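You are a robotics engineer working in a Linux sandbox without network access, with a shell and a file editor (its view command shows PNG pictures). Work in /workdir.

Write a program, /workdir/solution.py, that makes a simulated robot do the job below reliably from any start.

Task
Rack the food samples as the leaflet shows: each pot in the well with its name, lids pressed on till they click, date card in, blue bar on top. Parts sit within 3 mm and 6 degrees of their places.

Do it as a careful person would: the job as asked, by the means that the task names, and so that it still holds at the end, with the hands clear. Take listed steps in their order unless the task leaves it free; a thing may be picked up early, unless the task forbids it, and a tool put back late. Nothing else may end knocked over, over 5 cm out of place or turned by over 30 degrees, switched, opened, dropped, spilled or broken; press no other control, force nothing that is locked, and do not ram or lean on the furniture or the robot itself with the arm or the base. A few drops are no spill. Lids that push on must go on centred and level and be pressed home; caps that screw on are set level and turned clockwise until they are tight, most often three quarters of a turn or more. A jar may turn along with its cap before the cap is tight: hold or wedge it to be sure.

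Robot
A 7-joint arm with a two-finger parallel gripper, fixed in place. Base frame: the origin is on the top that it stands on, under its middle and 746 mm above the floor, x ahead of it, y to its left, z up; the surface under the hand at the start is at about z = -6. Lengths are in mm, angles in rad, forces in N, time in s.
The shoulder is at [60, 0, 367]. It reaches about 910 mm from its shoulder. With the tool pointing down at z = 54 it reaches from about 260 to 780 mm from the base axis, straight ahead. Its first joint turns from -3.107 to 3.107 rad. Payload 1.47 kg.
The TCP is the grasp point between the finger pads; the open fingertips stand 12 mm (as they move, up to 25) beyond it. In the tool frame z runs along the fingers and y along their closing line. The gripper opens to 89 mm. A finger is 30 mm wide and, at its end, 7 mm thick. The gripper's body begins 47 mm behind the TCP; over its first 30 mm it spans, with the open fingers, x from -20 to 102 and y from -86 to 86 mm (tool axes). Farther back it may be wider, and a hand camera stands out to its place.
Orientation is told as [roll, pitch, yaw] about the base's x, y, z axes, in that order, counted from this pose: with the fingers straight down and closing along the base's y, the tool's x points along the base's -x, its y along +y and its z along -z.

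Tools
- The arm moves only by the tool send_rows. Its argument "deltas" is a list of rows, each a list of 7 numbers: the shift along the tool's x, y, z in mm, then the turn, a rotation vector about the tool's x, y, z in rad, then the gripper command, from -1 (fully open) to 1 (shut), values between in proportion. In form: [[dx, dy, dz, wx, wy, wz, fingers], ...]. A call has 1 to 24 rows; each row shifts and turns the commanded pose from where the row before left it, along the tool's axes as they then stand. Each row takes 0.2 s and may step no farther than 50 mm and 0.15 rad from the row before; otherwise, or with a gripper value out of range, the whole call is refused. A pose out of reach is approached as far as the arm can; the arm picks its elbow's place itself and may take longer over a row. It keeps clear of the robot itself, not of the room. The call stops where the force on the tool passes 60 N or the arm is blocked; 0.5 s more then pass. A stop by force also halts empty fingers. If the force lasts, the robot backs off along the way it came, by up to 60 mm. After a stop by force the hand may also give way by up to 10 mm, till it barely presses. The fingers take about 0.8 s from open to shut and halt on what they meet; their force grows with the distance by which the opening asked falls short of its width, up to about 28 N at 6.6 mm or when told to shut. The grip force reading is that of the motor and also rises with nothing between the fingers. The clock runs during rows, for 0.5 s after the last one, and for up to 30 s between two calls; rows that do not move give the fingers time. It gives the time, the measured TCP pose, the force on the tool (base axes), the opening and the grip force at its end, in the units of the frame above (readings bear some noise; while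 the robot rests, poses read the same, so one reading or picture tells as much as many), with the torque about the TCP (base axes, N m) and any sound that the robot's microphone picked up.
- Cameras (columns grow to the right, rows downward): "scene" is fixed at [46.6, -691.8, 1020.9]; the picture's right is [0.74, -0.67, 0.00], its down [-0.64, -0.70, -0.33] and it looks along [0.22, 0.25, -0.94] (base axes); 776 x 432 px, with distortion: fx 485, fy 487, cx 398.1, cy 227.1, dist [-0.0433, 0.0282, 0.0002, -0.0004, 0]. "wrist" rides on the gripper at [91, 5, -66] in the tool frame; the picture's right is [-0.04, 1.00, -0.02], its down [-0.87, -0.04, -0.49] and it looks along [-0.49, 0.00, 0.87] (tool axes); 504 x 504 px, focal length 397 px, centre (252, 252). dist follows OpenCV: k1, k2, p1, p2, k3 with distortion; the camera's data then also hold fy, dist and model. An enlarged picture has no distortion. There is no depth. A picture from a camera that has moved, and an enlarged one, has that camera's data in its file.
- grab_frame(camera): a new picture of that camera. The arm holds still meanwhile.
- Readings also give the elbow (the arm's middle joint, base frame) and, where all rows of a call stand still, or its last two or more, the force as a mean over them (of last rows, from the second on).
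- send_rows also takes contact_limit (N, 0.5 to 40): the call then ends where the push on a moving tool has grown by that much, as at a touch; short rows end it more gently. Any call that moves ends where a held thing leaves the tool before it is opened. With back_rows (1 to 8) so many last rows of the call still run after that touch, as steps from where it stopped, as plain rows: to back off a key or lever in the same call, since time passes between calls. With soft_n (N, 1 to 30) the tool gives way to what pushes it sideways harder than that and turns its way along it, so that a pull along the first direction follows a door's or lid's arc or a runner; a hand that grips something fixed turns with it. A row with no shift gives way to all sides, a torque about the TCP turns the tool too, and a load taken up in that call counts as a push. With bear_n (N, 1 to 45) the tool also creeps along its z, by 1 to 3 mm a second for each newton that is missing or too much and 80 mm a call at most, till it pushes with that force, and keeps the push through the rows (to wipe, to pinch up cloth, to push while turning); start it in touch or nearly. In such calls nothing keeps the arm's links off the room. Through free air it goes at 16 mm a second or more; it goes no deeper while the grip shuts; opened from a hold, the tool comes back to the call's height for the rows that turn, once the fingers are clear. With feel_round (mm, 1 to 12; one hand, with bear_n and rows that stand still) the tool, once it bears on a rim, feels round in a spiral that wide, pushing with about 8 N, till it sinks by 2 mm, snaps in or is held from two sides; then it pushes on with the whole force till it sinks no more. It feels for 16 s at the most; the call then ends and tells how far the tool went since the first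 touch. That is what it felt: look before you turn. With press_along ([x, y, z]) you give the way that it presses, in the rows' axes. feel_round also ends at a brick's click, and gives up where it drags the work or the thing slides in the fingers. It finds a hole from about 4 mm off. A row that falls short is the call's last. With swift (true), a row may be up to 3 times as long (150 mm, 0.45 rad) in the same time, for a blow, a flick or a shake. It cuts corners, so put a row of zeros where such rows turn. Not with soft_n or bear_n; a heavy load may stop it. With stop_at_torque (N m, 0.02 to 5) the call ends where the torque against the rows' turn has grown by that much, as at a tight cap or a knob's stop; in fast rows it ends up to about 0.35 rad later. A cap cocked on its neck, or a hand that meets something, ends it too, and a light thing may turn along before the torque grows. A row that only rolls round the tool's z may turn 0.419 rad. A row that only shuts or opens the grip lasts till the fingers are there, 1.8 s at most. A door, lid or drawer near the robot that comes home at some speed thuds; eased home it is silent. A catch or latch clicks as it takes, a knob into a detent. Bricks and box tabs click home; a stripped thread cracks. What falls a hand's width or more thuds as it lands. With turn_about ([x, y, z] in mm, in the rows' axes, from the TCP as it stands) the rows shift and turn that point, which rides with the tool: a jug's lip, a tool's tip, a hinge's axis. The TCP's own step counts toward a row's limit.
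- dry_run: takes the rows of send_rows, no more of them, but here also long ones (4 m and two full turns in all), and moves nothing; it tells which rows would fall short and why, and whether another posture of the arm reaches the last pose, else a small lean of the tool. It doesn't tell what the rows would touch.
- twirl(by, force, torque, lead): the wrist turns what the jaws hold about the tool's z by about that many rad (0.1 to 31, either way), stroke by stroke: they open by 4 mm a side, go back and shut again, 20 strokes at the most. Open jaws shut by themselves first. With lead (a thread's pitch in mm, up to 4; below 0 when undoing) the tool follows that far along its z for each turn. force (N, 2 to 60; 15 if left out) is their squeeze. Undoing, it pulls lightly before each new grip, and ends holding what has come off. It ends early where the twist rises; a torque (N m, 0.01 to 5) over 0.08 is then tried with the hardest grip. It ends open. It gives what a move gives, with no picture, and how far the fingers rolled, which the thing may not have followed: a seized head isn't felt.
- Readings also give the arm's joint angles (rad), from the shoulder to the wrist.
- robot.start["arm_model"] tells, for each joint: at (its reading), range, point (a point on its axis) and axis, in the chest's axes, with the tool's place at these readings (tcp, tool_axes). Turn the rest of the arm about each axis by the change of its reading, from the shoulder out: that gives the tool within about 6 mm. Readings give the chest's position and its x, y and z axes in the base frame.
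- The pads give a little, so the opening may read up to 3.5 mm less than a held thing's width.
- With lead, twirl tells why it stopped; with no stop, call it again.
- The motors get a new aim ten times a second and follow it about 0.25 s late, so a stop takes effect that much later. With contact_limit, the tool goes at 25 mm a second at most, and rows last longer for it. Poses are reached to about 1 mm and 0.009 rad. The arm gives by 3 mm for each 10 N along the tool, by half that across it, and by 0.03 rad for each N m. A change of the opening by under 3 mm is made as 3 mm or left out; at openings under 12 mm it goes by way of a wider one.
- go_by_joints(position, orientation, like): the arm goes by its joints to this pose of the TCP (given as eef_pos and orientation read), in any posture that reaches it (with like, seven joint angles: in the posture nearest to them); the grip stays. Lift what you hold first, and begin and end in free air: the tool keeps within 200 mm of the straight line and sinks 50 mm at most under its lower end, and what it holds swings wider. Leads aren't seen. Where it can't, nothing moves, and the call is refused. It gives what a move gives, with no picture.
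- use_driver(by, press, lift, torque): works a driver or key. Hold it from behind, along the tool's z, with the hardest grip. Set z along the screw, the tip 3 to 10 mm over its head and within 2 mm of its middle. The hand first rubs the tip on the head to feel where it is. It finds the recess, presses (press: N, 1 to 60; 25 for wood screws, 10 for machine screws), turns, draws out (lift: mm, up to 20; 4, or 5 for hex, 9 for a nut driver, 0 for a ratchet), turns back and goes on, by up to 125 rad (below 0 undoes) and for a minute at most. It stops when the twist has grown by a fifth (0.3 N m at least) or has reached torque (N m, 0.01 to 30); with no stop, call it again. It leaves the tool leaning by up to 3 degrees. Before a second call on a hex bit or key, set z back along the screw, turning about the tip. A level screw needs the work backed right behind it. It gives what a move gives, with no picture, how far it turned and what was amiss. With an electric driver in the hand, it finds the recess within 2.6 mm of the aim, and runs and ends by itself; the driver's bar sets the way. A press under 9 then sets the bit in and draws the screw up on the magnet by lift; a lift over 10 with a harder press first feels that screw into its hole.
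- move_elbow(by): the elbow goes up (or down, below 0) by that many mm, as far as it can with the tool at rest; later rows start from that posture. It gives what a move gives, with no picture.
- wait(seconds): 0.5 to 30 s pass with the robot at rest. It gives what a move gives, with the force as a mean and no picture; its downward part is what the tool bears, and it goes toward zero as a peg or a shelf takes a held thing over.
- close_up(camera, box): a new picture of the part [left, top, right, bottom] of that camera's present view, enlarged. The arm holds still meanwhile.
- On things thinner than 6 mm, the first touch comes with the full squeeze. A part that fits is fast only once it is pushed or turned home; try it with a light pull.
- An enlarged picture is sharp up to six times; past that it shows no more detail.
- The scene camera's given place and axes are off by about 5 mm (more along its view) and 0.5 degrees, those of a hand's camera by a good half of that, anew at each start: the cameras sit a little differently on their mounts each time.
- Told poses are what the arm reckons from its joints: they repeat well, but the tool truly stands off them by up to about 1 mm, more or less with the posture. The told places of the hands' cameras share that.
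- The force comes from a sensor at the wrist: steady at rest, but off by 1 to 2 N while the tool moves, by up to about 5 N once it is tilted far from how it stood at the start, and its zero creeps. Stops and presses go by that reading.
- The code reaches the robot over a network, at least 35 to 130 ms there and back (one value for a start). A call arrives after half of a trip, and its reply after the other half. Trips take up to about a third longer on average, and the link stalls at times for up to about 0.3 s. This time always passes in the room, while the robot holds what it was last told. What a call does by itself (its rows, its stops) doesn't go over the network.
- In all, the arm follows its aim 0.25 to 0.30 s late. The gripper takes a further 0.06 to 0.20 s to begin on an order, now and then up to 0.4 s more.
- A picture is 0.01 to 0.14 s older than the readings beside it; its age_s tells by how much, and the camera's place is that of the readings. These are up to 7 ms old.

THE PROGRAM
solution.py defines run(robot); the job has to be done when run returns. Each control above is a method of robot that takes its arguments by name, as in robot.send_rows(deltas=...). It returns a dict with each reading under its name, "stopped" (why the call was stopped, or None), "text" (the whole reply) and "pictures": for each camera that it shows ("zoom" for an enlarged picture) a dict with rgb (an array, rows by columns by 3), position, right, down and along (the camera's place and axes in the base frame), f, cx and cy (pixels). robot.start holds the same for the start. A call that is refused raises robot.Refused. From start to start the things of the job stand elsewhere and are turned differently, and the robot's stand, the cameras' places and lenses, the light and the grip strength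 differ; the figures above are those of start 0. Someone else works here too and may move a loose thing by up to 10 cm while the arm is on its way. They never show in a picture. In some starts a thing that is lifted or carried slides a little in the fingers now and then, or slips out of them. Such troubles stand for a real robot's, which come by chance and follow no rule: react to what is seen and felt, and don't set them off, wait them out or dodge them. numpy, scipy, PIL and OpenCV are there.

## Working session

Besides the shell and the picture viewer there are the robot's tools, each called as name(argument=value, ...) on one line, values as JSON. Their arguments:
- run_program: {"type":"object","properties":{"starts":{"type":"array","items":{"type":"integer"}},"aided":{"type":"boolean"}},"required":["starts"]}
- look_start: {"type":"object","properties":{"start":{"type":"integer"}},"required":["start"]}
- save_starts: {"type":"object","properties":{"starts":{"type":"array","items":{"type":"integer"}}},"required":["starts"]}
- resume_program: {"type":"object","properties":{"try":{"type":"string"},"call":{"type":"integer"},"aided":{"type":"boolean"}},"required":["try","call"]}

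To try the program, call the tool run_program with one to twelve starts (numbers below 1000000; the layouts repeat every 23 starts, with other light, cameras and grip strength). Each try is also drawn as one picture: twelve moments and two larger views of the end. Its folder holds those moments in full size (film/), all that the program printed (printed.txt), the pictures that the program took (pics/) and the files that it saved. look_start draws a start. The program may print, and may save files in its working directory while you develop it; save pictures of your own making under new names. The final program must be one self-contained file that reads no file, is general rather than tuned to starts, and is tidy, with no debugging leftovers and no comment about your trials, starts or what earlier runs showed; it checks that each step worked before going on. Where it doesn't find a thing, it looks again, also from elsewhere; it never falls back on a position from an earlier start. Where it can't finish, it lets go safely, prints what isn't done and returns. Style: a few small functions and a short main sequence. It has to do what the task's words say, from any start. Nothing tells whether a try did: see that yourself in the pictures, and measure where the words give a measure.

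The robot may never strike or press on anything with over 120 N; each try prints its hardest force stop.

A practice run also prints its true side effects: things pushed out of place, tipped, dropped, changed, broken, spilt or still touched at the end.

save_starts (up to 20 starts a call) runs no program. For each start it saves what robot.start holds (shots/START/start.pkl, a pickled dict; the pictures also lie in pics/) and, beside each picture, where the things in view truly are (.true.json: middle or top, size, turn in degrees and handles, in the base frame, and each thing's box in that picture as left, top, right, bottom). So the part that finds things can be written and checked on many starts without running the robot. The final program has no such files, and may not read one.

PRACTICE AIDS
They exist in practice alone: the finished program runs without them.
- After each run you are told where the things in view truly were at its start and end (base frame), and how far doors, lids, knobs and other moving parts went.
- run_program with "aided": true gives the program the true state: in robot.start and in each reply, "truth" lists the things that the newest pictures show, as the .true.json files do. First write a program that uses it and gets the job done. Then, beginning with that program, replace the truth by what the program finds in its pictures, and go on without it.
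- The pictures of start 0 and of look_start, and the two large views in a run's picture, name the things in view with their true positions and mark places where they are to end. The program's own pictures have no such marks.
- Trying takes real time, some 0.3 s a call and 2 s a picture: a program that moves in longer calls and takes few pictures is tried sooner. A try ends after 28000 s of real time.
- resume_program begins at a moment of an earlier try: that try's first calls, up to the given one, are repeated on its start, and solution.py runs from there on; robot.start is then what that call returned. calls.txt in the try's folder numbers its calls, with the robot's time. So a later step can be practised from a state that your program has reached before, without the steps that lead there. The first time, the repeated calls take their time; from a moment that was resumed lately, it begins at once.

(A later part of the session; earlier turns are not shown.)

```bash
cd /workdir/dev && cat src/e_plan.py src/f_bench.py
```

```text
# ---------------------------------------------------------------- choosing poses and ways
# A load is a thing in the hand's frame: origin at the TCP, x toward the camera, z against the fingers.

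HEADINGS = np.linspace(-np.pi, np.pi, 24, endpoint=False)
PITCHES = np.arange(-8, 12) / 10
BARRED = 1000.0
HOVER = 70.0


def hand_frame(pose):
    return turn(pose[..., 3], -pose[..., 4])


def in_room(load, pose):
    return Thing(load.name, pose[:3] + hand_frame(pose) @ load.foot, pose[3] + load.yaw, load.scale, load.pitch - pose[4])


def in_hand(thing, pose):
    return Thing(thing.name, (thing.foot - pose[:3]) @ hand_frame(pose), wrap(thing.yaw - pose[3]), thing.scale,
                 thing.pitch + pose[4])


def grip_on(thing, pitch):
    """The load that an upright thing makes when the fingers take it with this pitch."""
    width, height, depth = thing.scale * np.array(GRIPS[thing.kind])
    corner = 0.0
    if thing.kind in ("lid", "bar"):
        corner = np.clip(-30 * pitch, -9, 9)
        depth = (depth - (15 - abs(corner)) * abs(np.sin(pitch))) / np.cos(pitch)
    else:
        depth *= max(np.cos(pitch) ** 2, 0.4)
    foot = [corner, 0, depth - fingertip(width)] - height * turn(0.0, pitch)[:, 2]
    return Thing(thing.name, foot, 0.0, thing.scale, pitch)


def poses_for(load, foot, yaws):
    """The poses that hold a load upright on a spot, one for each yaw."""
    poses = np.stack(np.broadcast_arrays(*foot, yaws - load.yaw, load.pitch), -1)
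    return shifted(poses, -hand_frame(poses) @ load.foot)


def balls(width, load):
    """Balls (x, y, z, radius) that cover the hand and its load."""
    y, tip = width / 2, -fingertip(width)
    side = [(x, y + 4, tip + 4, 4) for x in (-12, 0, 12)] + [(x, y + 7, tip + 22, 7) for x in (-9, 9)]
    side += [(0, y + 15, tip + 45, 16), (0, y + 24, 66, 20), (0, 25, 105, 38), (0, 10, 160, 55), (0, 0, 230, 65),
             (84, 30, 70, 22), (84, 8, 70, 22), (60, 10, 115, 40)]
    parts = [side, np.multiply(side, [1, -1, 1, 1])]
    if load:
        _, _, length, breadth, corner, bottom, top = SOLIDS[load.kind][0]
        lines = [np.linspace(-half, half, 3 + int(half / 8)) for half in (length + 0.8 * corner, breadth + 0.8 * corner)]
        parts.append(load.at(list(product(*lines, (bottom, top)))) @ np.eye(3, 4))
    return np.vstack(parts)


def clearance(poses, things, width, load=None):
    """The least gap between the hand and the things, for each pose."""
    cover = balls(width, load)
    middles = poses[..., None, :3] + cover[:, :3] @ hand_frame(poses).swapaxes(-1, -2)
    return np.min([(thing.distance(middles) - cover[:, 3]).min(-1) for thing in things], 0)


def strain(poses):
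    """How awkward poses are for the arm."""
    reach, twist = stretch(poses), np.abs(spin(poses))
    radius, angle = bearing(wrist(poses))
    barred = (reach < WRIST_NEAR) | (reach > WRIST_FAR) | (twist > MAX_SPIN) | (radius < 190)
    return (BARRED * barred + 6 * ramp(reach, 250, WRIST_NEAR) ** 2 + 4 * ramp(reach, 625, WRIST_FAR)
            + 3 * ramp(radius, 290, 190) + 8 * ramp(angle, 1.85, 2.2) + 2 * (twist / MAX_SPIN) ** 3)


def effort(poses, things, width):
    """The cost of working at poses: strain, and crowding there and on the way in."""
    steps = np.stack([backed(poses, distance) for distance in (0, HOVER / 2, HOVER)])
    gap = clearance(steps, things, width).min(0)
    return strain(steps).max(0) + 5 * ramp(gap, 25, 0) ** 2 + 20 * ramp(gap, 2, -4) + BARRED * (gap < -4)


def easiest(poses, things, width):
    costs = effort(poses, things, width)
    return costs.min(), poses[np.argmin(costs)]


def jaws_for(thing, spare):
    return thing.scale * GRIPS[thing.kind][0] + 2 * spare


def seat_pose(load, seat, things, flips):
    return easiest(poses_for(load, seat.foot, seat.yaw + np.pi * np.array(flips)), things, jaws_for(load, 5))


def plan_grasp(thing, seat, things):
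    """The best load and pose to take a thing with, and its pose at the seat: None if it needs a new grip first."""
    options = []
    for pitch, flip in product(PITCHES, (0, 1)):
        load = grip_on(thing, pitch)
        yaws = HEADINGS if thing.kind in ("pot", "lid") else np.array([thing.yaw + np.pi * flip])
        taking, grasp = easiest(poses_for(load, thing.foot, yaws), things, jaws_for(thing, 11))
        seating, pose = seat_pose(load, seat, things, [flip])
        options.append((taking, seating + 25 * abs(pitch), load, grasp, pose))
    detour = min(option[1] for option in options) + (4 if thing.kind in ("pot", "lid") else BARRED)
    options += [(taking, detour + 3 * abs(load.pitch), load, grasp, None) for taking, _, load, grasp, _ in options]
    taking, seating, load, grasp, pose = min(options, key=lambda option: option[0] + option[1])
    if taking + seating >= BARRED:
        raise Trouble(f"no way to take the {thing.name}")
    return load, grasp, pose


def free_spot(near, things):
    """A roomy place in easy reach; it lies between things that stand on the table, and so on the table."""
    feet = [near] + [thing.foot for thing in things]
    spots = np.vstack([np.linspace(a, b, 9)[1:-1] for a, b in combinations(feet, 2)])
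    spots[:, 2] = near[2]
    room = np.min([thing.distance(spots) for thing in things], 0)
    poses = np.c_[spots + 40 * UP, bearing(spots)[1], 0 * room]
    awkward = 3 * strain(poses) + 3 * ramp(stretch(poses), 540, 620)
    return spots[np.argmin(awkward + 10 * ramp(room, 90, 30) + np.linalg.norm(spots - near, axis=1) / 150)]


def route(start, goal, things, width, load):
    """Poses from start to goal, raised wherever the hand or its load would come near a thing."""
    stride, margin = (20.0, 14.0) if load else (38.0, 35.0)
    steps = np.abs(np.diff(sweep(start, goal, 30), axis=0))
    count = 2 + int(max(np.linalg.norm(steps[:, :3], axis=1).sum(), 280 * np.hypot(*steps[:, 3:].T).sum()) / stride)
    path, lifts, index = sweep(start, goal, count), np.arange(0.0, 300.0, 10.0), np.arange(count)
    if not load and count > 4:
        path[:, 2] = np.maximum(path[:, 2], 130)
    gaps = clearance(shifted(path[:, None], lifts[:, None] * UP), things, width, load)
    wanted = np.minimum(gaps[0, 0] + 0.25 * stride * index, gaps[-1, 0] + 0.25 * stride * index[::-1])
    wanted = np.minimum(np.minimum(wanted, margin), gaps.max(1)) - 0.5
    need = lifts[np.argmax(gaps >= wanted[:, None], 1)]
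    path[:, 2] += np.max(need - stride * np.maximum(np.abs(index - index[:, None]) - 1, 0), 1)
    beyond_reach = np.minimum(np.maximum(stretch(path) - 632, 0), 10 * np.minimum(index, index[::-1]))
    path[:, :3] -= beyond_reach[:, None] * way(bearing(path)[1])
    return np.vstack([path, goal])


# ---------------------------------------------------------------- the robot at its table


class Bench:
    """The arm, its camera, and what is known of the things on the table."""

    def __init__(self, robot):
        self.arm, self.mount, self.white = Arm(robot), np.zeros(6), 1.0
        self.things, self.rack = [Thing("robot", np.zeros(3))], None
        self.held = self.load = None
        camera = robot.start["pictures"]["wrist"]
        self.eye, self.gaze = np.array([camera["position"] - self.arm.at, camera["along"]]) @ self.arm.axes

    def named(self, *names):
        return [thing for thing in self.things if thing.name in names]

    def besides(self, thing):
        return [other for other in self.things if other is not thing]

    def look(self):
        self.arm.rest()
        picture = self.arm.robot.grab_frame(camera="wrist")["pictures"]["wrist"]
        return View(dict(picture, tcp=self.arm.at), self.arm.axes, self.arm.reply["opening"], self.mount, self.white)

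    def sight(self, point, distance, heading, pitch):
        """The pose that puts a point in the middle of the picture."""
        pose = np.r_[point, heading, pitch]
        return shifted(pose, -axes(pose) @ (self.eye + distance * self.gaze))

    def look_down(self, point, height):
        """A view of a point from as straight above as is easy for the arm."""
        radius, angle = np.clip(bearing(point), [230, -2.3], [800, 1.8])
        aside = radius - np.clip(radius, 440, 700)
        pitch = np.arctan2(-self.gaze[0], self.gaze[2]) + np.arctan2(aside, height)
        if self.arm.at[2] < 300:
            self.go(self.perch(self.arm.at))
        self.arm.unwind(self.sight(SHOULDER * [1, 1, 0] + radius * way(angle), np.hypot(height, aside), angle, pitch))
        return self.look()

    def go(self, goal):
        """Moves to a pose clear of all things; close to the robot's stand it goes straight out and in."""
        stops = [self.arm.pose, goal]
        if np.linalg.norm((goal - stops[0])[:2]) > 40:
            stops[1:1] = [shifted(pose, (260 - bearing(pose)[0]) * way(bearing(pose)[1]))
                          for pose in stops if bearing(pose)[0] < 220]
        self.arm.move(np.vstack([route(start, end, self.things, self.arm.reply["opening"], self.load)
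                                 for start, end in zip(stops, stops[1:])]), 48.0)

    @staticmethod
    def perch(near):
        """An easy pose above all things."""
        angle = np.clip(bearing(near)[1], -2.0, 1.7)
        return np.r_[SHOULDER + 510 * way(angle) - 22 * UP, angle, 0.0]

    def ease_elbow(self, toward):
        """Puts the arm into its plain posture, if it is high up or its elbow has drifted aside."""
        if self.arm.at[2] < 300 and abs(self.arm.reply["joint angles"][2]) > 0.9:
            self.go(self.perch(self.arm.at))
        if self.arm.at[2] > 300:
            self.arm.unwind(self.perch(toward))


def find_rack(bench):
    """Finds and measures the rack, and reads which food each well is for."""
    bench.arm.move(shifted(bench.arm.pose, (350 - bench.arm.at[2]) * UP))
    start = bearing(bench.arm.pose)[1]
    for angle in sorted(np.arange(-2.0, 1.9, 0.4), key=lambda angle: abs(angle - 0.7 * start)):
        rack = spot_rack(bench.look_down(SHOULDER + 480 * way(angle), 700))
        if rack is None:
            continue
        middle = rack.at(WELLS[2])
        views = [bench.look_down(middle, 650), bench.look_down(middle, 450)]
        for twist in (-2.1, -0.7, 0.7, 2.1):
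            bench.arm.unwind(bench.sight(middle, 300, bearing(middle)[1] + twist, 0.0))
            views.append(bench.look())
        rack, mount, match = calibrate(views, rack)
        if match > 0.85:
            bench.rack, bench.mount, bench.white = rack, mount, white_of(views[1], rack)
            bench.things.append(rack)
            return read_strips(views, rack, bench.white)
    raise Trouble("the rack was not found")


def overview(bench, shift=0.0):
    """Views from above all round the rack."""
    places = [(0, -150), (-330, -130), (-330, 130), (0, 170), (300, 130), (300, -150)]
    return [bench.look_down(bench.rack.at([x * (1 + shift), y * (1 + shift), 0]), 600) for x, y in places]


def survey(bench):
    """Notes where the leaflet and the loose things are."""
    wanted = [*FOODS, *["lid"] * 5, "stand", "bar"]
    for shift in (0.0, 0.5, -0.4):
        views = overview(bench, shift)
        if not bench.named("leaflet"):
            bench.things.append(spot_leaflet(views, bench.rack))
        for kind in ("lid", "bar", "pot", "stand"):
            for thing in spot(views, bench.rack, kind, bench.things):
                if thing.name in wanted:
                    wanted.remove(thing.name)
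                    bench.things.append(thing)
        if not wanted:
            bench.things.append(card_in(*bench.named("stand"), bench.rack))
            return
    raise Trouble("not found: " + ", ".join(wanted))


def card_in(stand, rack):
    """The card in its stand, its print toward the rack's front."""
    return Thing("card", stand.at([0, 0, 3.85]), nearest_turn(stand.yaw, rack.yaw), stand.scale)


def recognise(bench, thing, view):
    """Measures a thing wherever a view shows it, or else at its known place; the card by its stand."""
    if thing.kind == "card":
        stand, = bench.named("stand")
        seen = recognise(bench, stand, view)
        thing.settle(card_in(stand, bench.rack))
        return seen
    fixed = [other for other in bench.besides(thing) if other.kind in ("robot", "rack", "leaflet", thing.kind)]
    guesses = [other for other in spot([view], bench.rack, thing.kind, fixed) if other.name == thing.name]
    for guess in guesses[:1] + [thing]:
        guess.yaw = nearest_turn(guess.yaw, thing.yaw)
        found, match = refine(guess, [view], (8, 8, 0, 0.1 * (thing.kind not in ("pot", "lid")), 0, 0),
                              hiding=thing.contents_at(guess) + [guess] * (thing.kind == "rack"))
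        if match > (0.65 if thing.kind == "rack" else 0.55 if guess is thing else 0.45):
            thing.settle(found)
            return True
    return False


def search(bench, thing):
    """Looks for a thing from above its last place, then all round. Gives the view that shows it."""
    for views in (lambda: [bench.look_down(thing.foot, 450)], lambda: overview(bench), lambda: overview(bench, 0.5)):
        for view in views():
            if recognise(bench, thing, view):
                return view
    raise Trouble(f"the {thing.name} was not found")


def follow_rack(bench, view):
    """Follows small shifts of the rack, which stands loose on the table. Gives how well it matches the view."""
    hiding = bench.things + [in_room(load, bench.arm.pose) for load in [bench.load] if load]
    found, match = refine(bench.rack, [view], (3, 3, 0, 0.02, 0, 0), hiding=hiding)
    if match > 0.75:
        bench.rack.settle(found)
    return match
```

```bash
cd /workdir/dev && cat src/g_task.py; cat dbg.py; cat lib.py; cat brief.py; cat lg.sh mk.sh
```

```text
# ---------------------------------------------------------------- taking and placing

# Where a thing ends on the rack: the height of its foot, and the height at which it first meets its seat.
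SEATS = {"pot": (11.0, BLOCK_TOP), "lid": (57.0, 67.0), "card": (11.0, SLOT[2]), "bar": (69.0, 89.0)}
# How far under a thing's width the fingers are told to shut: the pots are thin and crack in a hard grip.
SQUEEZE = {"pot": 4.5, "lid": 6.0, "card": 9.0, "bar": 8.0}
# Offsets at which a seat is tried, along the thing's x and y.
PROBES = [(0, 0), (0, 0), (1.2, 0), (-1.2, 0), (0, 1), (0, -1), (2.4, 0), (-2.4, 0)]
TRIES = 6


def approach(bench, thing, seat):
    """Comes over a thing and measures it there, till it lies as expected. Gives the plan for taking it."""
    bench.arm.grip(jaws_for(thing, 11))
    for _ in range(TRIES):
        load, grasp, onward = plan_grasp(thing, seat, bench.besides(thing))
        bench.ease_elbow(grasp)
        bench.go(backed(grasp, HOVER))
        before = thing.foot
        if not recognise(bench, thing, bench.look()):
            search(bench, thing)
        elif np.linalg.norm(thing.foot - before) < 8:
            heading = grasp[3] if thing.kind in ("pot", "lid") else nearest_turn(thing.yaw, grasp[3])
            return load, poses_for(load, thing.foot, heading), onward
    raise Trouble(f"the {thing.name} could not be measured")


def take(bench, thing, load, grasp):
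    """Closes the fingers on a thing and lifts it off its place."""
    arm, width = bench.arm, jaws_for(thing, 0)
    arm.move(backed(grasp, HOVER - 10))
    if arm.touch(grasp, 8.0, 5.0) and np.linalg.norm(arm.at - grasp[:3]) > 2.5:
        raise Trouble(f"the fingers met something at the {thing.name}")
    if arm.grip(max(width - SQUEEZE[thing.kind], 0)) > width + 3 or not arm.holds:
        raise Trouble(f"the {thing.name} is not between the fingers")
    bench.held, bench.load = thing, load
    bench.things.remove(thing)
    lifted = shifted(grasp, (26 if thing.kind == "card" else 5) * UP)
    arm.move([lifted, backed(lifted, 16)], 8.0)


def lower(bench, pose, slack):
    """Lowers the hand or its load till it rests, and tells how far it stays above the pose."""
    bench.arm.touch(shifted(pose, -slack * UP), 4.0, 2.5)
    if bench.held and not bench.arm.holds:
        raise Trouble(f"the {bench.held.name} has slipped out")
    return bench.arm.at[2] - pose[2]


def release(bench):
    """Opens the fingers, lifts them off and notes where the load was left."""
    pose = bench.arm.pose
    bench.held.settle(in_room(bench.load, pose))
    bench.things.append(bench.held)
    bench.arm.grip(jaws_for(bench.held, 6))
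    bench.held = bench.load = None
    bench.arm.send(backed(pose, HOVER), 15.0)
    bench.arm.rest()


def set_down(bench, place):
    """Stands the load on the table, or the card in its stand."""
    thing = bench.held
    yaws = HEADINGS if thing.kind in ("pot", "lid") else np.array([nearest_turn(thing.yaw, bench.arm.pose[3])])
    pose = easiest(poses_for(bench.load, place, yaws), bench.things, jaws_for(thing, 6))[1]
    bench.go(shifted(pose, 32 * UP))
    lower(bench, pose, 6)
    release(bench)
    thing.foot[2] = place[2]


def line_up(bench, place, heading):
    """Measures the rack from close above it, and the card in the hand. Gives the pose that seats the load."""
    view, pose = bench.look(), bench.arm.pose
    if follow_rack(bench, view) < 0.4:
        raise Trouble("the rack is not where it was")
    if bench.held.kind == "card":
        bench.load = in_hand(refine(in_room(bench.load, pose), [view], (2, 1, 0, 0, 0, 0.02), (3, 2, 1))[0], pose)
    seat = seat_of(bench.held, bench.rack, place)
    return poses_for(bench.load, seat.foot, nearest_turn(seat.yaw, heading))


def insert(bench, place, pose):
    """Brings the load over its seat and lowers it till it rests at the right depth."""
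    arm, kind = bench.arm, bench.held.kind
    rise = bench.rack.scale * np.diff(SEATS[kind])[0]
    bench.go(shifted(pose, (rise + 18) * UP))
    for x, y in PROBES if kind == "card" else PROBES[:2]:
        pose = shifted(line_up(bench, place, pose[3]), turn(pose[3]) @ [x, y, 0])
        arm.move(shifted(pose, (arm.at[2] - pose[2]) * UP), 10.0)
        above = lower(bench, pose, 8)
        if above > 3 and kind != "card":
            arm.bear(6, feel_round=4)
            above = arm.at[2] - pose[2]
        if -4.5 < above < 0.6 * rise:
            return
        if kind == "card" and above > rise:
            bench.load.foot[2] -= above - rise
        arm.send(shifted(arm.pose, (max(rise - above, 0) + 8) * UP), 10.0)
    raise Trouble(f"the {bench.held.name} did not go in")


def recover(bench):
    """Frees the hand after a mishap: what it still holds goes back to where it was."""
    arm, thing = bench.arm, bench.held
    if thing and arm.holds:
        arm.send(backed(arm.pose, 40), 15.0)
        arm.rest()
        set_down(bench, thing.foot)
    elif thing:
        release(bench)
    else:
        arm.grip(arm.reply["opening"] + 12)
        arm.send(backed(arm.pose, 40), 15.0)
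        arm.rest()


def seat_of(thing, rack, place):
    return Thing(thing.name, rack.at([*place[:2], SEATS[thing.kind][0]]), rack.yaw + np.pi / 2 * (thing.kind == "bar"), rack.scale)


def shows_seated(bench, thing, place, view):
    """Whether a view shows the thing sitting at its place in the rack; the card may lean either way in its slot."""
    follow_rack(bench, view)
    seat, card = seat_of(thing, bench.rack, place), thing.kind == "card"
    found, match = max((refine(seat.nudged([0, 12 * lean, 0, 0, 0, lean]), [view], (2, 2, 0, 0, 0, 0.03 * card),
                               (3.5, 2, 1.2), bench.besides(thing)) for lean in ((-0.055, 0, 0.055) if card else (0,))),
                       key=lambda pair: pair[1])
    L("  -> seated", thing.name, _f(seat.local(found.foot)[:2]), round(match, 2), round(unlikeness(view, found)) if thing.kind == "pot" else '')  # DEV
    return (match > (0.68 if card else 0.45) and np.linalg.norm(found.foot - seat.foot) < 4
            and (thing.kind != "pot" or unlikeness(view, found) < 20))


def bring(bench, thing, place):
    """Puts a thing at its place (x, y on the rack), and tries again after a mishap."""
    for _ in range(TRIES):
        try:
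            load, grasp, onward = approach(bench, thing, seat_of(thing, bench.rack, place))
            take(bench, thing, load, grasp)
            if onward is None:
                set_down(bench, free_spot(thing.foot, bench.things))
                continue
            insert(bench, place, onward)
            release(bench)
            if shows_seated(bench, thing, place, bench.look()):
                return
        except Trouble:
            recover(bench)
        if shows_seated(bench, thing, place, search(bench, bench.rack)):
            return thing.settle(seat_of(thing, bench.rack, place))
        thing.foot[2] = bench.rack.foot[2]
        search(bench, thing)
    raise Trouble(f"the {thing.name} is not in its place")


def press(bench, lid):
    """Presses a lid with the shut fingers, harder and harder, and tells whether it has clicked."""
    arm, top = bench.arm, lid.at([0, 0, 13.5])
    tips = [Thing("lid", -fingertip(0.0) * UP - [15 * np.sign(pitch), 0, 0], pitch=pitch) for pitch in PITCHES[4:13]]
    poses = np.vstack([poses_for(tip, top, HEADINGS) for tip in tips])
    pose = poses[np.argmin(effort(poses, bench.besides(lid), 0.0) + 15 * np.abs(poses[:, 4]) + 5 * (poses[:, 4] != 0)
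                           + 0.2 * np.abs(spin(poses) - spin(arm.pose)))]
    arm.grip(0.0)
    bench.go(shifted(pose, 14 * UP))
    lower(bench, pose, 10)
    pose = arm.pose
    for depth in (4, 7, 10, 12.5, 14.5, 16, 17.5):
        if "snap" in arm.sounds or arm.send(shifted(pose, -depth * UP), 1.1):
            break
        pose[:2] += 0.12 * np.array(arm.reply["ft_force"][:2])  # give way sideways, so as not to drag the rack
    arm.move(shifted(pose, HOVER * UP), 12.0)
    return "snap" in arm.sounds


def rack_up(bench, thing, place):
    bring(bench, thing, place)
    bench.rack.contents.append(thing)


def close_pot(bench, pot, lid):
    """Sets a lid on a pot and clicks it home; a lid that does not click is set on anew."""
    bench.arm.sounds = ""
    for _ in range(3):
        bring(bench, lid, bench.rack.local(pot.foot))
        if press(bench, lid):
            bench.rack.contents.append(lid)
            return follow_rack(bench, bench.look())
    raise Trouble(f"the lid of the {pot.name} did not click")


def run(robot):
    bench, left = Bench(robot), ["pots", "lids", "date card", "bar"]
    try:
        foods = find_rack(bench)
        survey(bench)
        for food, well in zip(foods, WELLS):
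            rack_up(bench, *bench.named(food), well)
        left.remove("pots")
        for food, lid in zip(foods, bench.named("lid")):
            close_pot(bench, *bench.named(food), lid)
        left.remove("lids")
        search(bench, bench.rack)
        rack_up(bench, *bench.named("card"), SLOT)
        left.remove("date card")
        rack_up(bench, *bench.named("bar"), WELLS[2])
        search(bench, bench.rack)
    except (Trouble, robot.Refused) as trouble:
        print(f"Stopped: {trouble}. Not done: {', '.join(left)}.")
        if bench.held:
            release(bench)


# ======== DEV ONLY
import pickle, sys as _sys, time as _time, traceback
np.set_printoptions(suppress=True, precision=2, linewidth=220)
_log = open('log.txt', 'w'); _S = dict(truth=[], pics=[], known=[], n=0, bench=None)
def L(*a):
    print(*a, file=_log); _log.flush()
def _f(a, n=1): return str(np.round(np.asarray(a, float), n).tolist()).replace(', ', ' ')
_KEY = {'card': 'date', 'rack': 'rack', 'stand': 'stand', 'bar': 'bar', 'lid': 'lid', 'leaflet': 'leaf'}
def _err(t):
    c = t.at([0, -2, 44.4] if t.kind == 'rack' else [0, 0, max(b[6] for b in SOLIDS[t.kind]) / 2])
    ts = [u for u in _S['truth'] if _KEY.get(t.name, t.name) in u['name']]
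    if not ts: return '-'
    u = min(ts, key=lambda u: np.linalg.norm(c - u['centre']))
    return f"err{_f((c - u['centre']) @ turn(t.yaw))} tilt {np.degrees(t.pitch):.1f}/{np.degrees(t.roll):.1f} true {u.get('tilt')}" + (f" dyaw {np.degrees(wrap(4 * (t.yaw - np.radians(u['yaw']))) / 4):.1f}" if t.kind not in ('pot', 'lid') else '')
class _Robot:
    def __init__(s, r): s.r = r; s.start = r.start; s.Refused = r.Refused
    def __getattr__(s, name):
        def call(**k):
            r = getattr(s.r, name)(**k); _S['n'] += 1
            if name == 'grab_frame':
                _S['truth'] = r.get('truth', [])
                for t in _S['truth']:
                    old = [u for u in _S['known'] if u['name'] == t['name']]
                    o = min(old, key=lambda u: np.linalg.norm(np.subtract(u['centre'], t['centre'])), default=None)
                    d = o and np.linalg.norm(np.subtract(o['centre'], t['centre']))
                    if o is None or ('lid' in t['name'] and d > 4): _S['known'].append(dict(t))
                    else:
                        if d > 3: L('      moved', t['name'], o['centre'], t['centre'], 'tilt', t.get('tilt'))
                        o.update(t)
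            elif 'eef_pos' in r:
                if r.get('heard'): _S['F'] = r['ft_force']
                if r.get('heard') not in (None, 'snap'): L('!! HEARD', r['heard'])
                o = {a: b for a, b in k.items() if a in ('contact_limit', 'bear_n', 'feel_round', 'soft_n')}
                L(f"    #{_S['n']} {name[:4]} {len(k.get('deltas', []))} {o or ''} t{r['time']:.0f} {_f(r['eef_pos'])} {_f(r['orientation'], 2)} F{_f(r['ft_force'], 0)} w{r['opening']}/{r['grasp_force']:.0f} q{_f(r['joint angles'])}", r.get('heard') or '', ('STOP ' + r['stopped'][:170]) if r['stopped'] else '')
            return r
        return call
def _wrap(name, post=None):
    fn = globals()[name]
    def inner(*a, **k):
        L(name, *[x.name for x in a if isinstance(x, Thing)])
        if name in ('line_up', 'recognise', 'shows_seated') and _S['pics']: _S['pics'][-1]['tag'] = name
        try: out = fn(*a, **k)
        except Trouble as e:
            L('!! TROUBLE in', name, e); raise
        if post: post(out, *a)
        return out
    globals()[name] = inner
for _n in ('search', 'approach', 'take', 'release', 'set_down', 'insert', 'recover', 'bring'): _wrap(_n)
_wrap('press', lambda o, b, *a: L('  -> pressed', _S.get('F')))
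_wrap('survey', lambda o, b: L('  ', [(t.name, _f(t.foot[:2], 0), round(float(getattr(t, 'score', 0)), 2)) for t in b.things]))
_wrap('calibrate', lambda o, *a: L('  cal', _err(o[0]), round(o[0].scale, 3), _f(o[1]), round(o[2], 2)))
_wrap('recognise', lambda o, b, t, v: L('  ->', o and _err(t)))
_wrap('lower', lambda o, *a: L('  -> above', round(o, 1)))
_wrap('plan_grasp', lambda o, *a: L('  ->', _f(o[1], 2), 'stretch', round(stretch(o[1])), 'spin', round(spin(o[1]), 1), 'regrasp' if o[2] is None else ''))
_wrap('line_up', lambda o, b, *a: L('  -> load', b.load.name, _f(b.load.foot), _err(in_room(b.load, b.arm.pose))))
_wrap('shows_seated')
_refine = refine
def refine(thing, views, *a, **k):
    o = _refine(thing, views, *a, **k)
    L('      refine', thing.name, 'd', _f(thing.local(o[0].foot)), f'm {o[1]:.2f}', _err(o[0]))
    return o
_look = Bench.look
def _look2(b):
    v = _look(b); cp = lambda t: t and dict(name=t.name, foot=t.foot.copy(), yaw=t.yaw, scale=t.scale, pitch=t.pitch, roll=t.roll)
    p = dict(v.picture, at=b.arm.at, axes=b.arm.axes, pose=b.arm.pose, opening=b.arm.reply['opening'], truth=_S['truth'], mount=b.mount, white=b.white, load=cp(b.load), things=[cp(t) for t in b.things], tag=_sys._getframe(1).f_code.co_name, call=_S['n'])
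    p['png'] = cv2.imencode('.png', p.pop('rgb'))[1]; _S['pics'].append(p); L(f"    look {len(_S['pics']) - 1} #{_S['n']}")
    return v
Bench.look = _look2
_run = run
def run(robot):
    t0 = _time.process_time()
    try: _run(_Robot(robot))
    except Exception: L(traceback.format_exc()); print(traceback.format_exc()[-600:])
    L('cpu', _time.process_time() - t0); pickle.dump(_S['pics'], open('looks.pkl', 'wb'))
import glob, pickle, time, sys, os
exec(''.join(open(f).read() for f in sorted(glob.glob('/workdir/dev/src/*.py'))))
np.set_printoptions(suppress=True, precision=2, linewidth=200)
def mkview(p, mount=np.zeros(6), white=1.0):
    v = View(dict(p, tcp=p['at']), p['axes'], p['opening'], mount, white); v.tag = p.get('tag'); return v
def datasets(pat='01[01]_*'):
    for f in sorted(glob.glob(f'/workdir/runs/{pat}/views.pkl')):
        yield (f.split('/')[-2],) + pickle.load(open(f, 'rb'))
def calibrated():
    cal=pickle.load(open('/workdir/dev/cal.pkl','rb'))
    for name,pics,known in datasets():
        foot,yaw,s,m=cal[name]; rack=Thing('rack',foot,yaw,s); w=white_of(mkview(pics[1],m),rack)
        yield name,[mkview(p,m,w) for p in pics],known,rack
ROBOT=Thing('robot',np.zeros(3))
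def overlay(v,things,W=200,out=330,gain=1.3):
    c=v.project(things[0].at([0,0,SOLIDS[things[0].kind][0][6]/2])); k=out/W
    im=cv2.warpAffine(np.clip(v.rgb*gain,0,255).astype(np.uint8),np.c_[np.eye(2)*k,out/2-k*c],(out,out),flags=cv2.INTER_CUBIC)
    for t,col in zip(things,[(0,255,255),(255,0,255),(255,255,0)]):
        for sh,_ in outlines(t,v):
            for p in (v.project(t.outline(sh)[0])-c)*k+out/2: cv2.circle(im,tuple(np.clip(p*4,-9999,9999).round().astype(int).tolist()),4,col,-1,cv2.LINE_AA,2)
    return im
def sheet(ims,cols=5):
    ims=list(ims)
    while len(ims)%cols: ims.append(ims[0]*0)
    cv2.imwrite('/workdir/dev/m.png',np.vstack([np.hstack(ims[i:i+cols]) for i in range(0,len(ims),cols)])[...,::-1])
def looks(run):
    out=[]
    for p in pickle.load(open(f'/workdir/runs/{run}/looks.pkl','rb')):
        p['rgb']=cv2.imdecode(p['png'],1); v=mkview(p,p['mount'],p['white']); v.p=p
        v.things=[Thing(**t) for t in p['things']]; v.load=p['load'] and Thing(**p['load']); v.rack=next((t for t in v.things if t.name=='rack'),None); out.append(v)
    return out
def true_of(v,t):
    key={'card':'date'}.get(t.name,t.name); h=max(b[6] for b in SOLIDS[t.kind])/2
    u=min((u for u in v.p['truth'] if key in u['name']),key=lambda u:np.linalg.norm(t.at([0,0,h])-u['centre']))
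    return Thing(t.name,np.array(u['centre'])-h*t.scale*UP,t.yaw,t.scale),u
def draw(v,things,hid=(),k=2,gain=1.4):
    im=cv2.resize(np.clip(v.rgb*gain,0,255).astype(np.uint8),None,fx=k,fy=k,interpolation=cv2.INTER_CUBIC)
    for t,col in zip(things,[(0,255,255),(255,0,255),(255,255,0)]):
        for sh,_ in outlines(t,v):
            P=t.at(sh[0]); P=P[in_sight(P,v,hid)]
            for p in (v.project(P)+.5)*k-.5: cv2.circle(im,tuple(np.clip(p*4,-9999,9999).round().astype(int).tolist()),7,col,-1,cv2.LINE_AA,2)
    return im
def surveys(pat='*'):
    """names of all recorded surveys"""
    return [f.split('/')[-2] for f in sorted(glob.glob(f'/workdir/runs/{pat}/looks.pkl'))]
def survey_of(run):
    L=looks(run); i=([i for i,v in enumerate(L) if len(v.things)>14]+[len(L)])[0]
    T={}
    for v in L[:i]:
        for u in v.p['truth']: T[(u['name'],*u['centre'])]=u
    V=[v for v in L[:i] if v.rack][:6]
    return V,V[0].rack,list(T.values())
def off(t,T):
    return min((np.linalg.norm(t.foot[:2]-u['centre'][:2]) for u in T if {'card':'date'}.get(t.name,t.name) in u['name']),default=999)
def pmap(f,xs):
    import multiprocessing as mp
    cv2.setNumThreads(1)
    with mp.get_context('fork').Pool(os.cpu_count()) as p: return p.map(f,xs,1)
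# brief.py PATTERN : one line of statistics and the unusual events per run
import glob,re,sys,numpy as np
for d in sorted(glob.glob('/workdir/runs/'+sys.argv[1])):
    try: T=open(d+'/log.txt').read()
    except: continue
    ev=[];cur=''
    for l in T.splitlines():
        if l.startswith('bring'): cur=l.split()[1][:4]
        if l.startswith('press'): cur='press'
        if m:=re.match(r'\s+#(\d+)',l): n=m[1]
        if 'TROUBLE' in l and 'in bring' not in l or 'HEARD' in l or 'Error' in l: ev.append(f'#{n} '+l.replace('!! ','').replace('TROUBLE in ','')[:75])
        elif l.startswith('search') and 'rack' not in l: ev.append(l)
        elif 'regrasp' in l: ev.append('regrasp')
        elif 'feel_round' in l: ev.append('feel')
        elif 'passed its limit' in l: ev.append(f'#{n} {cur} FORCE '+re.search(r'limit at (\d+)',l)[1])
        elif (m:=re.search(r'-> above (\S+)',l)) and abs(float(m[1]))>2.5: ev.append(f'{cur} {m[1]}')
    S={}
    for k,x,y,m,u in re.findall(r'seated (\w+) \[(\S+) (\S+)\] (\S+) (\d*)',T):
        S.setdefault(k if k in('lid','card','bar') else 'pot',[]).append((np.hypot(float(x),float(y)),-float(m),float(u or 0)))
    rm=[float(m) for m in re.findall(r'refine rack d .*? m (\S+)',T)]
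    print(d.split('/')[-1],' '.join(f'{k}:d{np.max(v,0)[0]:.1f},m{-np.max(v,0)[1]:.2f}'+(f',u{np.max(v,0)[2]:.0f}' if k=='pot' else '') for k,v in S.items()),'rack',sorted(rm)[:2],'|',' | '.join(ev))
#!/bin/bash
# lg.sh RUN FROM TO : log lines between call numbers
awk -v a=$2 -v b=$3 '/^    #/{n=substr($1,2)+0} n>=a&&n<=b' /workdir/runs/$1/log.txt | grep -v -E "^ +refine|^lower|^release|^line_up|^recognise|^approach|^plan_grasp|^shows_seated|send 1  .*F\[-?[01].0 -?[01].0 -?[01].0\] w[0-9.]*/[01] " | sed -E 's/\.0\b//g; s/-0\b([] ])/0\1/g; s/^ +//; s/STOP stopped in row ([0-9]+): the force on the tool changed.*/TOUCH \1/; s/; the commanded.*//; s/\{.contact_limit.: ([0-9]+)\}/cl\1/' | cut -c1-190
#!/bin/sh
# mk.sh [final] : builds solution.py (with the debug wrapper unless "final")
cd /workdir/dev
if [ "$1" = final ]; then cat src/*.py | grep -v '# DEV$' > ../solution.py; else cat src/*.py dbg.py > ../solution.py; fi
python3 -m py_compile ../solution.py && wc -l ../solution.py
```

```bash
cd /workdir/dev && ls ../runs | tail -12 && python3 brief.py '019_*' && ./lg.sh 019_start15 295 400 | head -120
```

```text
015_start7
017_start21
018_start21
018_start7
019_start1
019_start15
019_start16
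019_start18
019_start22
019_start5
019_start6
019_start7
019_start1 pot:d1.1,m0.70,u5 lid:d1.9,m0.93 card:d1.9,m1.00 bar:d0.8,m0.90 rack [0.65, 0.66] | stew 11.6 | feel | regrasp | lid 7.7 | feel
019_start15 pot:d1.1,m0.69,u44 lid:d3.1,m0.00 rack [0.51, 0.79] | regrasp | #105 set_down the hand did not arrive (stopped in row 8: the held thing left the | search beetroot | regrasp | #131 approach the hand did not arrive (stopped in row 1: the arm was blocked (ar | search beetroot | regrasp | lid 7.1 | feel | lid 8.3 | feel | lid 8.4 | feel | #306 insert the hand did not arrive (stopped in row 14: the held thing left the  | search lid | lid 9.7 | feel | lid 9.8 | feel | #356 insert the lid did not go in | search lid | lid 10.4 | feel | lid 10.5 | feel | #392 insert the lid did not go in | search lid | lid 9.9 | feel | lid 9.9 | feel | #428 insert the lid did not go in | search lid | lid 9.6 | feel | lid 9.8 | feel | #464 insert the lid did not go in | search lid | lid 10.2 | feel | lid 10.3 | feel | #500 insert the lid did not go in | search lid
019_start16 pot:d0.9,m0.72,u8 lid:d1.3,m0.93 card:d1.4,m0.97 bar:d0.6,m0.76 rack [0.26, 0.26] | search rice | search rice | regrasp | lid 3.5 | feel | regrasp | lid 4.3 | feel
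019_start18 pot:d0.9,m0.76,u5 lid:d2.9,m0.93 card:d0.9,m0.97 bar:d2.6,m0.17 rack [0.47, 0.48] | regrasp | lid 8.7 | feel | lid 7.6 | feel | lid 9.5 | feel | regrasp | search bar | search bar | search bar | search bar | search bar | search bar | #427 approach the bar could not be measured | search bar | search bar | search bar | search bar | search bar | search bar | search bar | #593 approach the bar could not be measured | search bar | search bar | search bar | search bar | search bar | search bar | search bar | #759 approach the bar could not be measured | search bar | search bar | search bar | search bar | search bar | search bar | search bar | #907 approach the bar could not be measured | search bar | search bar | search bar | search bar | search bar | search bar | search bar | #1055 approach the bar could not be measured | search bar | search bar | search bar | search bar | search bar | search bar | search bar | #1203 approach the bar could not be measured | search bar
019_start22 pot:d1.9,m0.32,u54 rack [0.69, 0.69] | regrasp | #68 take the stew is not between the fingers | search stew | #89 insert the hand did not arrive (None) | #93 set_down the hand did not arrive (None) | #93 recover the hand did not arrive (None)
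019_start5 pot:d0.5,m0.72,u7 rack [0.7, 0.78] | regrasp | peas 21.8 | feel | peas 22.0 | feel | #116 insert the peas did not go in | #119 set_down the hand did not arrive (None) | #119 recover the hand did not arrive (None)
019_start6 pot:d2.6,m0.64,u50 rack [0.88, 0.9] | regrasp | #114 set_down the hand did not arrive (stopped in row 15: the held thing left th | search beetroot | #134 insert the hand did not arrive (stopped in row 23: the held thing left the  | search beetroot | search beetroot | regrasp | search beetroot | regrasp | #168 take the beetroot is not between the fingers | search beetroot | regrasp | #196 lower the beetroot has slipped out | #196 insert the beetroot has slipped out | search beetroot | search beetroot | search beetroot | search beetroot | search beetroot | search beetroot | search beetroot | #290 approach the beetroot could not be measured | search beetroot | search beetroot | search beetroot | search beetroot | search beetroot | search beetroot | search beetroot | #420 approach the beetroot could not be measured | search beetroot
019_start7 pot:d1.4,m0.82,u3 lid:d3.8,m0.91 card:d1.2,m0.95 bar:d0.4,m0.80 rack [0.59, 0.6] | lid 9.2 | feel | lid 7.0 | feel
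#295 send 7  t472 [487.6 233.3 161.3] [0 0.02 -2.1] F[0 0 0] w0/22 q[-0.2 0.4 0.7 2.2 -0.4 0.7 -0.3]  
-> pressed [-1.8, -3.2, 7.3]
#296 send 1  t473 [487.7 233.3 161.4] [0 0.02 -2.1] F[0 0 0] w0/22 q[-0.2 0.4 0.7 2.2 -0.4 0.7 -0.3]  
look 50 #297
bring lid
-> [186.97 270.73 22.59 1.05 0] stretch 243 spin -0.1 
#299 send 11  t478 [187.6 270.8 92.4] [0 0.01 -2.09] F[-1 0 0] w69.9/0 q[0 0.1 1 2.8 -0.5 0.2 0.4]  
look 51 #301
-> err[0.8 -0.3 -0.1] tilt 0/0 true 0
take lid lid
#303 send 13 cl8 t483 [185 269 22.4] [0 0 -2.09] F[0 0 0] w69.9/0 q[0.6 0.5 0.3 2.7 -1.3 0.1 1.1]  
#304 send 1  t485 [185 269.1 22.5] [0 0.01 -2.09] F[0 0 0] w48.1/16 q[0.6 0.5 0.3 2.7 -1.3 0.1 1.1]  
#305 send 4  t486 [185.4 268.7 43.4] [0 0.01 -2.09] F[0 0 0] w48.1/16 q[0.5 0.4 0.4 2.7 -1.1 0.2 0.9]  
insert
#306 send 18  t490 [408.1 221.4 103.3] [0 0.01 -2.11] F[0 0 0] w41.1/0 q[-0.2 0.4 0.7 2.4 -0.5 0.5 -0.1]  STOP stopped in row 14: the held thing left the tool
!! TROUBLE in insert the hand did not arrive (stopped in row 14: the held thing left the tool
recover
#308 send 5  t493 [407.8 220.9 173.1] [0 0.01 -2.11] F[0 0 0] w60.3/0 q[-0.4 0.1 0.9 2.5 -0.2 0.6 -0.3]  
search rack
#310 send 8  t496 [490.4 273.5 345.2] [0 0 -2.57] F[0 0 0] w60.3/0 q[-0.3 0.2 0.9 1.8 -0.2 1.2 0.1]  
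#311 go_b 0  t498 [476.7 257.5 344.6] [0 0.51 -2.59] F[0 0 0] w60.3/0 q[0.6 -0.2 -0.1 2.4 0 0.4 0]  
look 52 #313
-> err[0 -0.2 0] tilt 0/0 true 0 dyaw 0.1
-> seated lid [0 0] 0 
search lid
#314 go_b 0  t502 [384.8 208.2 347.6] [0 0.45 -2.58] F[0 1 0] w60.3/0 q[-0.2 -0.8 0.7 2.6 0.8 0.8 -0.6]  
look 53 #316
-> False
#317 go_b 0  t505 [355.9 324.3 495] [0 0.51 -2.32] F[0 0 0] w60.3/0 q[0.8 -0.5 0 2.2 0 0.9 0]  
look 54 #319
#320 go_b 0  t508 [483 519.6 488.1] [0 0.67 -2.26] F[0 0 0] w60.3/0 q[0.6 0.2 0.3 1.6 -0.1 0.6 0.1]  
look 55 #322
#323 go_b 0  t510 [615.4 375.3 487.8] [0 0.67 -2.55] F[0 0 0] w60.3/0 q[0.4 0.2 0.3 1.6 -0.1 0.6 0.1]  
look 56 #325
#326 go_b 0  t513 [614.7 183.9 494.3] [0 0.51 -2.83] F[0 0 0] w60.3/0 q[0.2 0 0.1 1.8 0 0.9 0]  
look 57 #328
#329 go_b 0  t516 [446.9 -33.2 496.5] [0 0.47 3.05] F[0 0 0] w60.3/0 q[-0.1 -0.7 0 2.3 0 1 0]  
look 58 #331
#332 go_b 0  t519 [370.2 183.1 516] [0 0.17 -2.62] F[-1 0 0] w60.3/0 q[0.5 -0.5 0 2 0 1.5 0]  
look 59 #334
-> err[-0.7 -1 -0.1] tilt 0/0 true 180
-> [285.32 281.05 22.59 0.79 0] stretch 300 spin -0.1 
#336 go_b 0  t523 [377.8 398 344.1] [0 0 -2.25] F[0 0 0] w70.5/0 q[0.8 0.1 0.1 1.8 0 1.2 0]  
#337 send 10  t525 [284.9 281.2 92.7] [0 0 -2.35] F[0 0 0] w70.5/0 q[0.9 0.2 0 2.6 0 0.3 0.1]  
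look 60 #339
-> err[0 -0.6 -0.1] tilt 0/0 true 180
take lid lid
#341 send 13 cl8 t530 [286.1 281.4 22.5] [0 0 -2.35] F[0 0 0] w70.5/0 q[0.9 0.5 0 2.6 0 0.1 0.1]  
#342 send 1  t532 [286.2 281.4 22.5] [0 0 -2.35] F[0 0 0] w46.3/16 q[0.9 0.5 0 2.6 0 0.1 0.1]  
#343 send 4  t534 [286.4 281.5 43.7] [0 0 -2.35] F[0 0 0] w46.3/16 q[0.9 0.4 0 2.6 0 0.1 0.1]  
insert
#344 send 13  t537 [459.7 183.5 106.3] [0 0 -2.11] F[0 0 -1] w46.3/17 q[0.4 0.3 0 2.4 0 0.4 -0.6]  
#345 send 1  t538 [459.8 183.5 106.3] [0 0 -2.11] F[0 0 0] w46.3/17 q[0.4 0.3 0 2.4 0 0.4 -0.6]  
look 61 #346
-> load lid [0 0 -25.4] err[-0.5 -0.1 -0.4] tilt -0.2/0 true 180
#347 send 1  t539 [459.8 183.5 106.3] [0 0 -2.11] F[0 0 0] w46.3/16 q[0.4 0.3 0 2.4 0 0.4 -0.6]  
#348 send 15 cl4 t541 [460.1 183.9 88.5] [0 0 -2.11] F[-1 0 0] w46.3/17 q[0.4 0.4 0 2.4 0 0.4 -0.6]  TOUCH 10
-> above 9.7
#349 send 3 {'bear_n': 6, 'feel_round': 4} t559 [459.5 184.2 88.2] [0 0 -2.11] F[0 -1 6] w46.3/16 q[0.4 0.4 0 2.4 0 0.4 -0.6]  
#350 send 1  t559 [456.9 184.8 92.8] [0 0.01 -2.11] F[0 0 0] w46.3/16 q[0.4 0.4 0.1 2.4 0 0.4 -0.6]  
#351 send 1  t560 [457 184.9 92.9] [0 0.01 -2.11] F[0 0 0] w46.3/17 q[0.4 0.4 0.1 2.4 0 0.4 -0.6]  
look 62 #352
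-> load lid [0 0 -25.4] err[0 -0.1 -0.8] tilt -0.4/0 true 180
#353 send 1  t561 [459.9 185 92.7] [0 0.01 -2.11] F[0 0 0] w46.3/17 q[0.4 0.4 0.1 2.4 0 0.4 -0.6]  
#354 send 9 cl4 t563 [460.9 184.7 88.6] [0 0.01 -2.11] F[0 0 0] w46.3/16 q[0.4 0.4 0.1 2.4 0 0.4 -0.6]  TOUCH 4
-> above 9.8
#355 send 3 {'bear_n': 6, 'feel_round': 4} t580 [460.9 184.5 88.5] [0 0.01 -2.11] F[1 2 5] w46.3/17 q[0.4 0.4 0.1 2.4 0 0.4 -0.6]  
#356 send 1  t581 [458.2 183.3 93.7] [0 0.01 -2.11] F[0 0 0] w46.3/16 q[0.4 0.4 0.1 2.4 0 0.4 -0.6]  
!! TROUBLE in insert the lid did not go in
recover
#357 send 3  t582 [455.5 181.9 130.6] [0 0.01 -2.1] F[0 0 0] w46.3/16 q[0.4 0.2 0.1 2.4 0 0.5 -0.6]  
#358 send 1  t583 [455.6 181.9 130.6] [0 0.01 -2.11] F[0 0 0] w46.3/17 q[0.4 0.2 0.1 2.4 0 0.5 -0.6]  
set_down
#359 send 13  t586 [286.3 280.4 54.5] [0 0 -2.36] F[0 0 0] w46.3/17 q[0.8 0.3 0.1 2.6 -0.1 0.2 0.2]  
#360 send 16 cl4 t590 [286.5 280.9 22.8] [0 0 -2.36] F[0 0 0] w46.3/17 q[0.8 0.5 0 2.6 -0.1 0.1 0.2]  TOUCH 15
-> above 0.2
#362 send 5  t592 [286.1 280.6 93.1] [0 0 -2.36] F[0 0 0] w60.1/0 q[0.8 0.2 0.1 2.6 -0.1 0.3 0.2]  
search rack
#364 send 10  t596 [379.7 396.7 344.9] [0 0 -2.26] F[0 0 0] w60.1/0 q[0.7 0.1 0.2 1.8 0 1.2 0]  
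#365 go_b 0  t597 [477.1 257.4 345.1] [0 0.51 -2.59] F[0 0 0] w60.1/0 q[0.5 -0.2 0 2.4 0 0.4 0]  
look 63 #367
-> -
-> seated lid [0 0] 0 
search lid
#368 go_b 0  t602 [294 293.1 354.4] [0 0.34 -2.25] F[-1 0 0] w60.1/0 q[0.2 -0.7 0.6 2.6 0.6 0.9 -0.4]  
look 64 #370
-> -
-> [286.38 280.44 22.59 0.79 0] stretch 301 spin -0.1 
#372 go_b 0  t606 [379.9 397.2 345.2] [0 0 -2.25] F[0 0 0] w69.9/0 q[0.9 0.1 0 1.8 0 1.2 0]  
#373 send 10  t608 [286.2 281 92] [0 0 -2.35] F[0 0 0] w69.9/0 q[0.8 0.2 0.1 2.6 0 0.3 0.1]  
look 65 #375
-> -
take lid lid
#377 send 13 cl8 t613 [286.2 280.8 22.8] [0 0 -2.35] F[0 0 0] w69.9/0 q[0.9 0.5 0 2.6 0 0.1 0.1]  
#378 send 1  t615 [286.2 280.9 22.8] [0 0 -2.35] F[0 0 0] w46.3/16 q[0.9 0.5 0 2.6 0 0.1 0.1]  
#379 send 4  t617 [286.5 281.2 43.8] [0 0 -2.35] F[0 0 0] w46.3/17 q[0.9 0.4 0 2.6 0 0.1 0.1]  
insert
#380 send 13  t620 [460.2 183.1 106.8] [0 0 -2.12] F[0 0 0] w46.3/17 q[0.4 0.3 0 2.4 0 0.5 -0.6]  
#381 send 1  t621 [459.7 183.4 106.7] [0 0 -2.12] F[0 0 0] w46.3/17 q[0.4 0.3 0 2.4 0 0.5 -0.6]  
look 66 #382
-> load lid [0 0 -25.4] err[-0.6 -0.1 0] tilt -0.1/0 true 180
#383 send 1  t622 [460.4 184.6 106.7] [0 0 -2.11] F[-1 0 0] w46.3/17 q[0.4 0.3 0 2.4 0 0.5 -0.6]  
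#384 send 15 cl4 t624 [460.7 184.2 89.2] [0 0 -2.12] F[0 0 0] w46.3/16 q[0.4 0.4 0 2.4 0 0.4 -0.6]  TOUCH 9
-> above 10.4
#385 send 3 {'bear_n': 6, 'feel_round': 4} t641 [460.4 183.7 89] [0 0.01 -2.1] F[1 1 4] w46.3/17 q[0.4 0.4 0.1 2.4 -0.1 0.4 -0.6]  
#386 send 1  t642 [457.2 182.7 92.9] [0 0.01 -2.1] F[0 0 0] w46.3/17 q[0.4 0.4 0.1 2.4 0 0.4 -0.6]  
#387 send 1  t643 [457.4 182.7 92.9] [0 0.01 -2.1] F[0 0 0] w46.3/17 q[0.4 0.4 0.1 2.4 0 0.4 -0.6]  
look 67 #388
-> load lid [0 0 -25.4] err[-0.4 0.4 0.2] tilt -0.4/0 true 180
#389 send 1  t644 [460.4 183 92.6] [0 0 -2.11] F[0 0 0] w46.3/17 q[0.4 0.4 0.1 2.4 -0.1 0.4 -0.6]  
#390 send 9 cl4 t645 [460.9 183.6 89.3] [0 0 -2.11] F[0 0 1] w46.3/17 q[0.4 0.4 0.1 2.4 -0.1 0.4 -0.6]  TOUCH 4
-> above 10.5
#391 send 3 {'bear_n': 6, 'feel_round': 4} t663 [460.5 183.3 89.1] [0.01 0 -2.12] F[0 -1 6] w46.3/16 q[0.4 0.4 0.1 2.4 -0.1 0.4 -0.5]  
#392 send 1  t663 [457.7 182.6 93.3] [0 0 -2.12] F[0 0 0] w46.3/17 q[0.4 0.4 0.1 2.4 -0.1 0.4 -0.5]  
!! TROUBLE in insert the lid did not go in
recover
#393 send 3  t665 [454.5 181.6 129.5] [0 0 -2.12] F[0 0 0] w46.3/17 q[0.4 0.2 0.1 2.4 0 0.5 -0.6]  
#394 send 1  t666 [454.7 181.6 129.3] [0 0 -2.12] F[0 0 0] w46.3/17 q[0.4 0.3 0.1 2.4 0 0.5 -0.6]  
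set_down
#395 send 13  t669 [286.6 280.6 54.4] [0 0 -2.35] F[0 0 0] w46.3/17 q[0.8 0.3 0.1 2.6 -0.1 0.2 0.2]  
```

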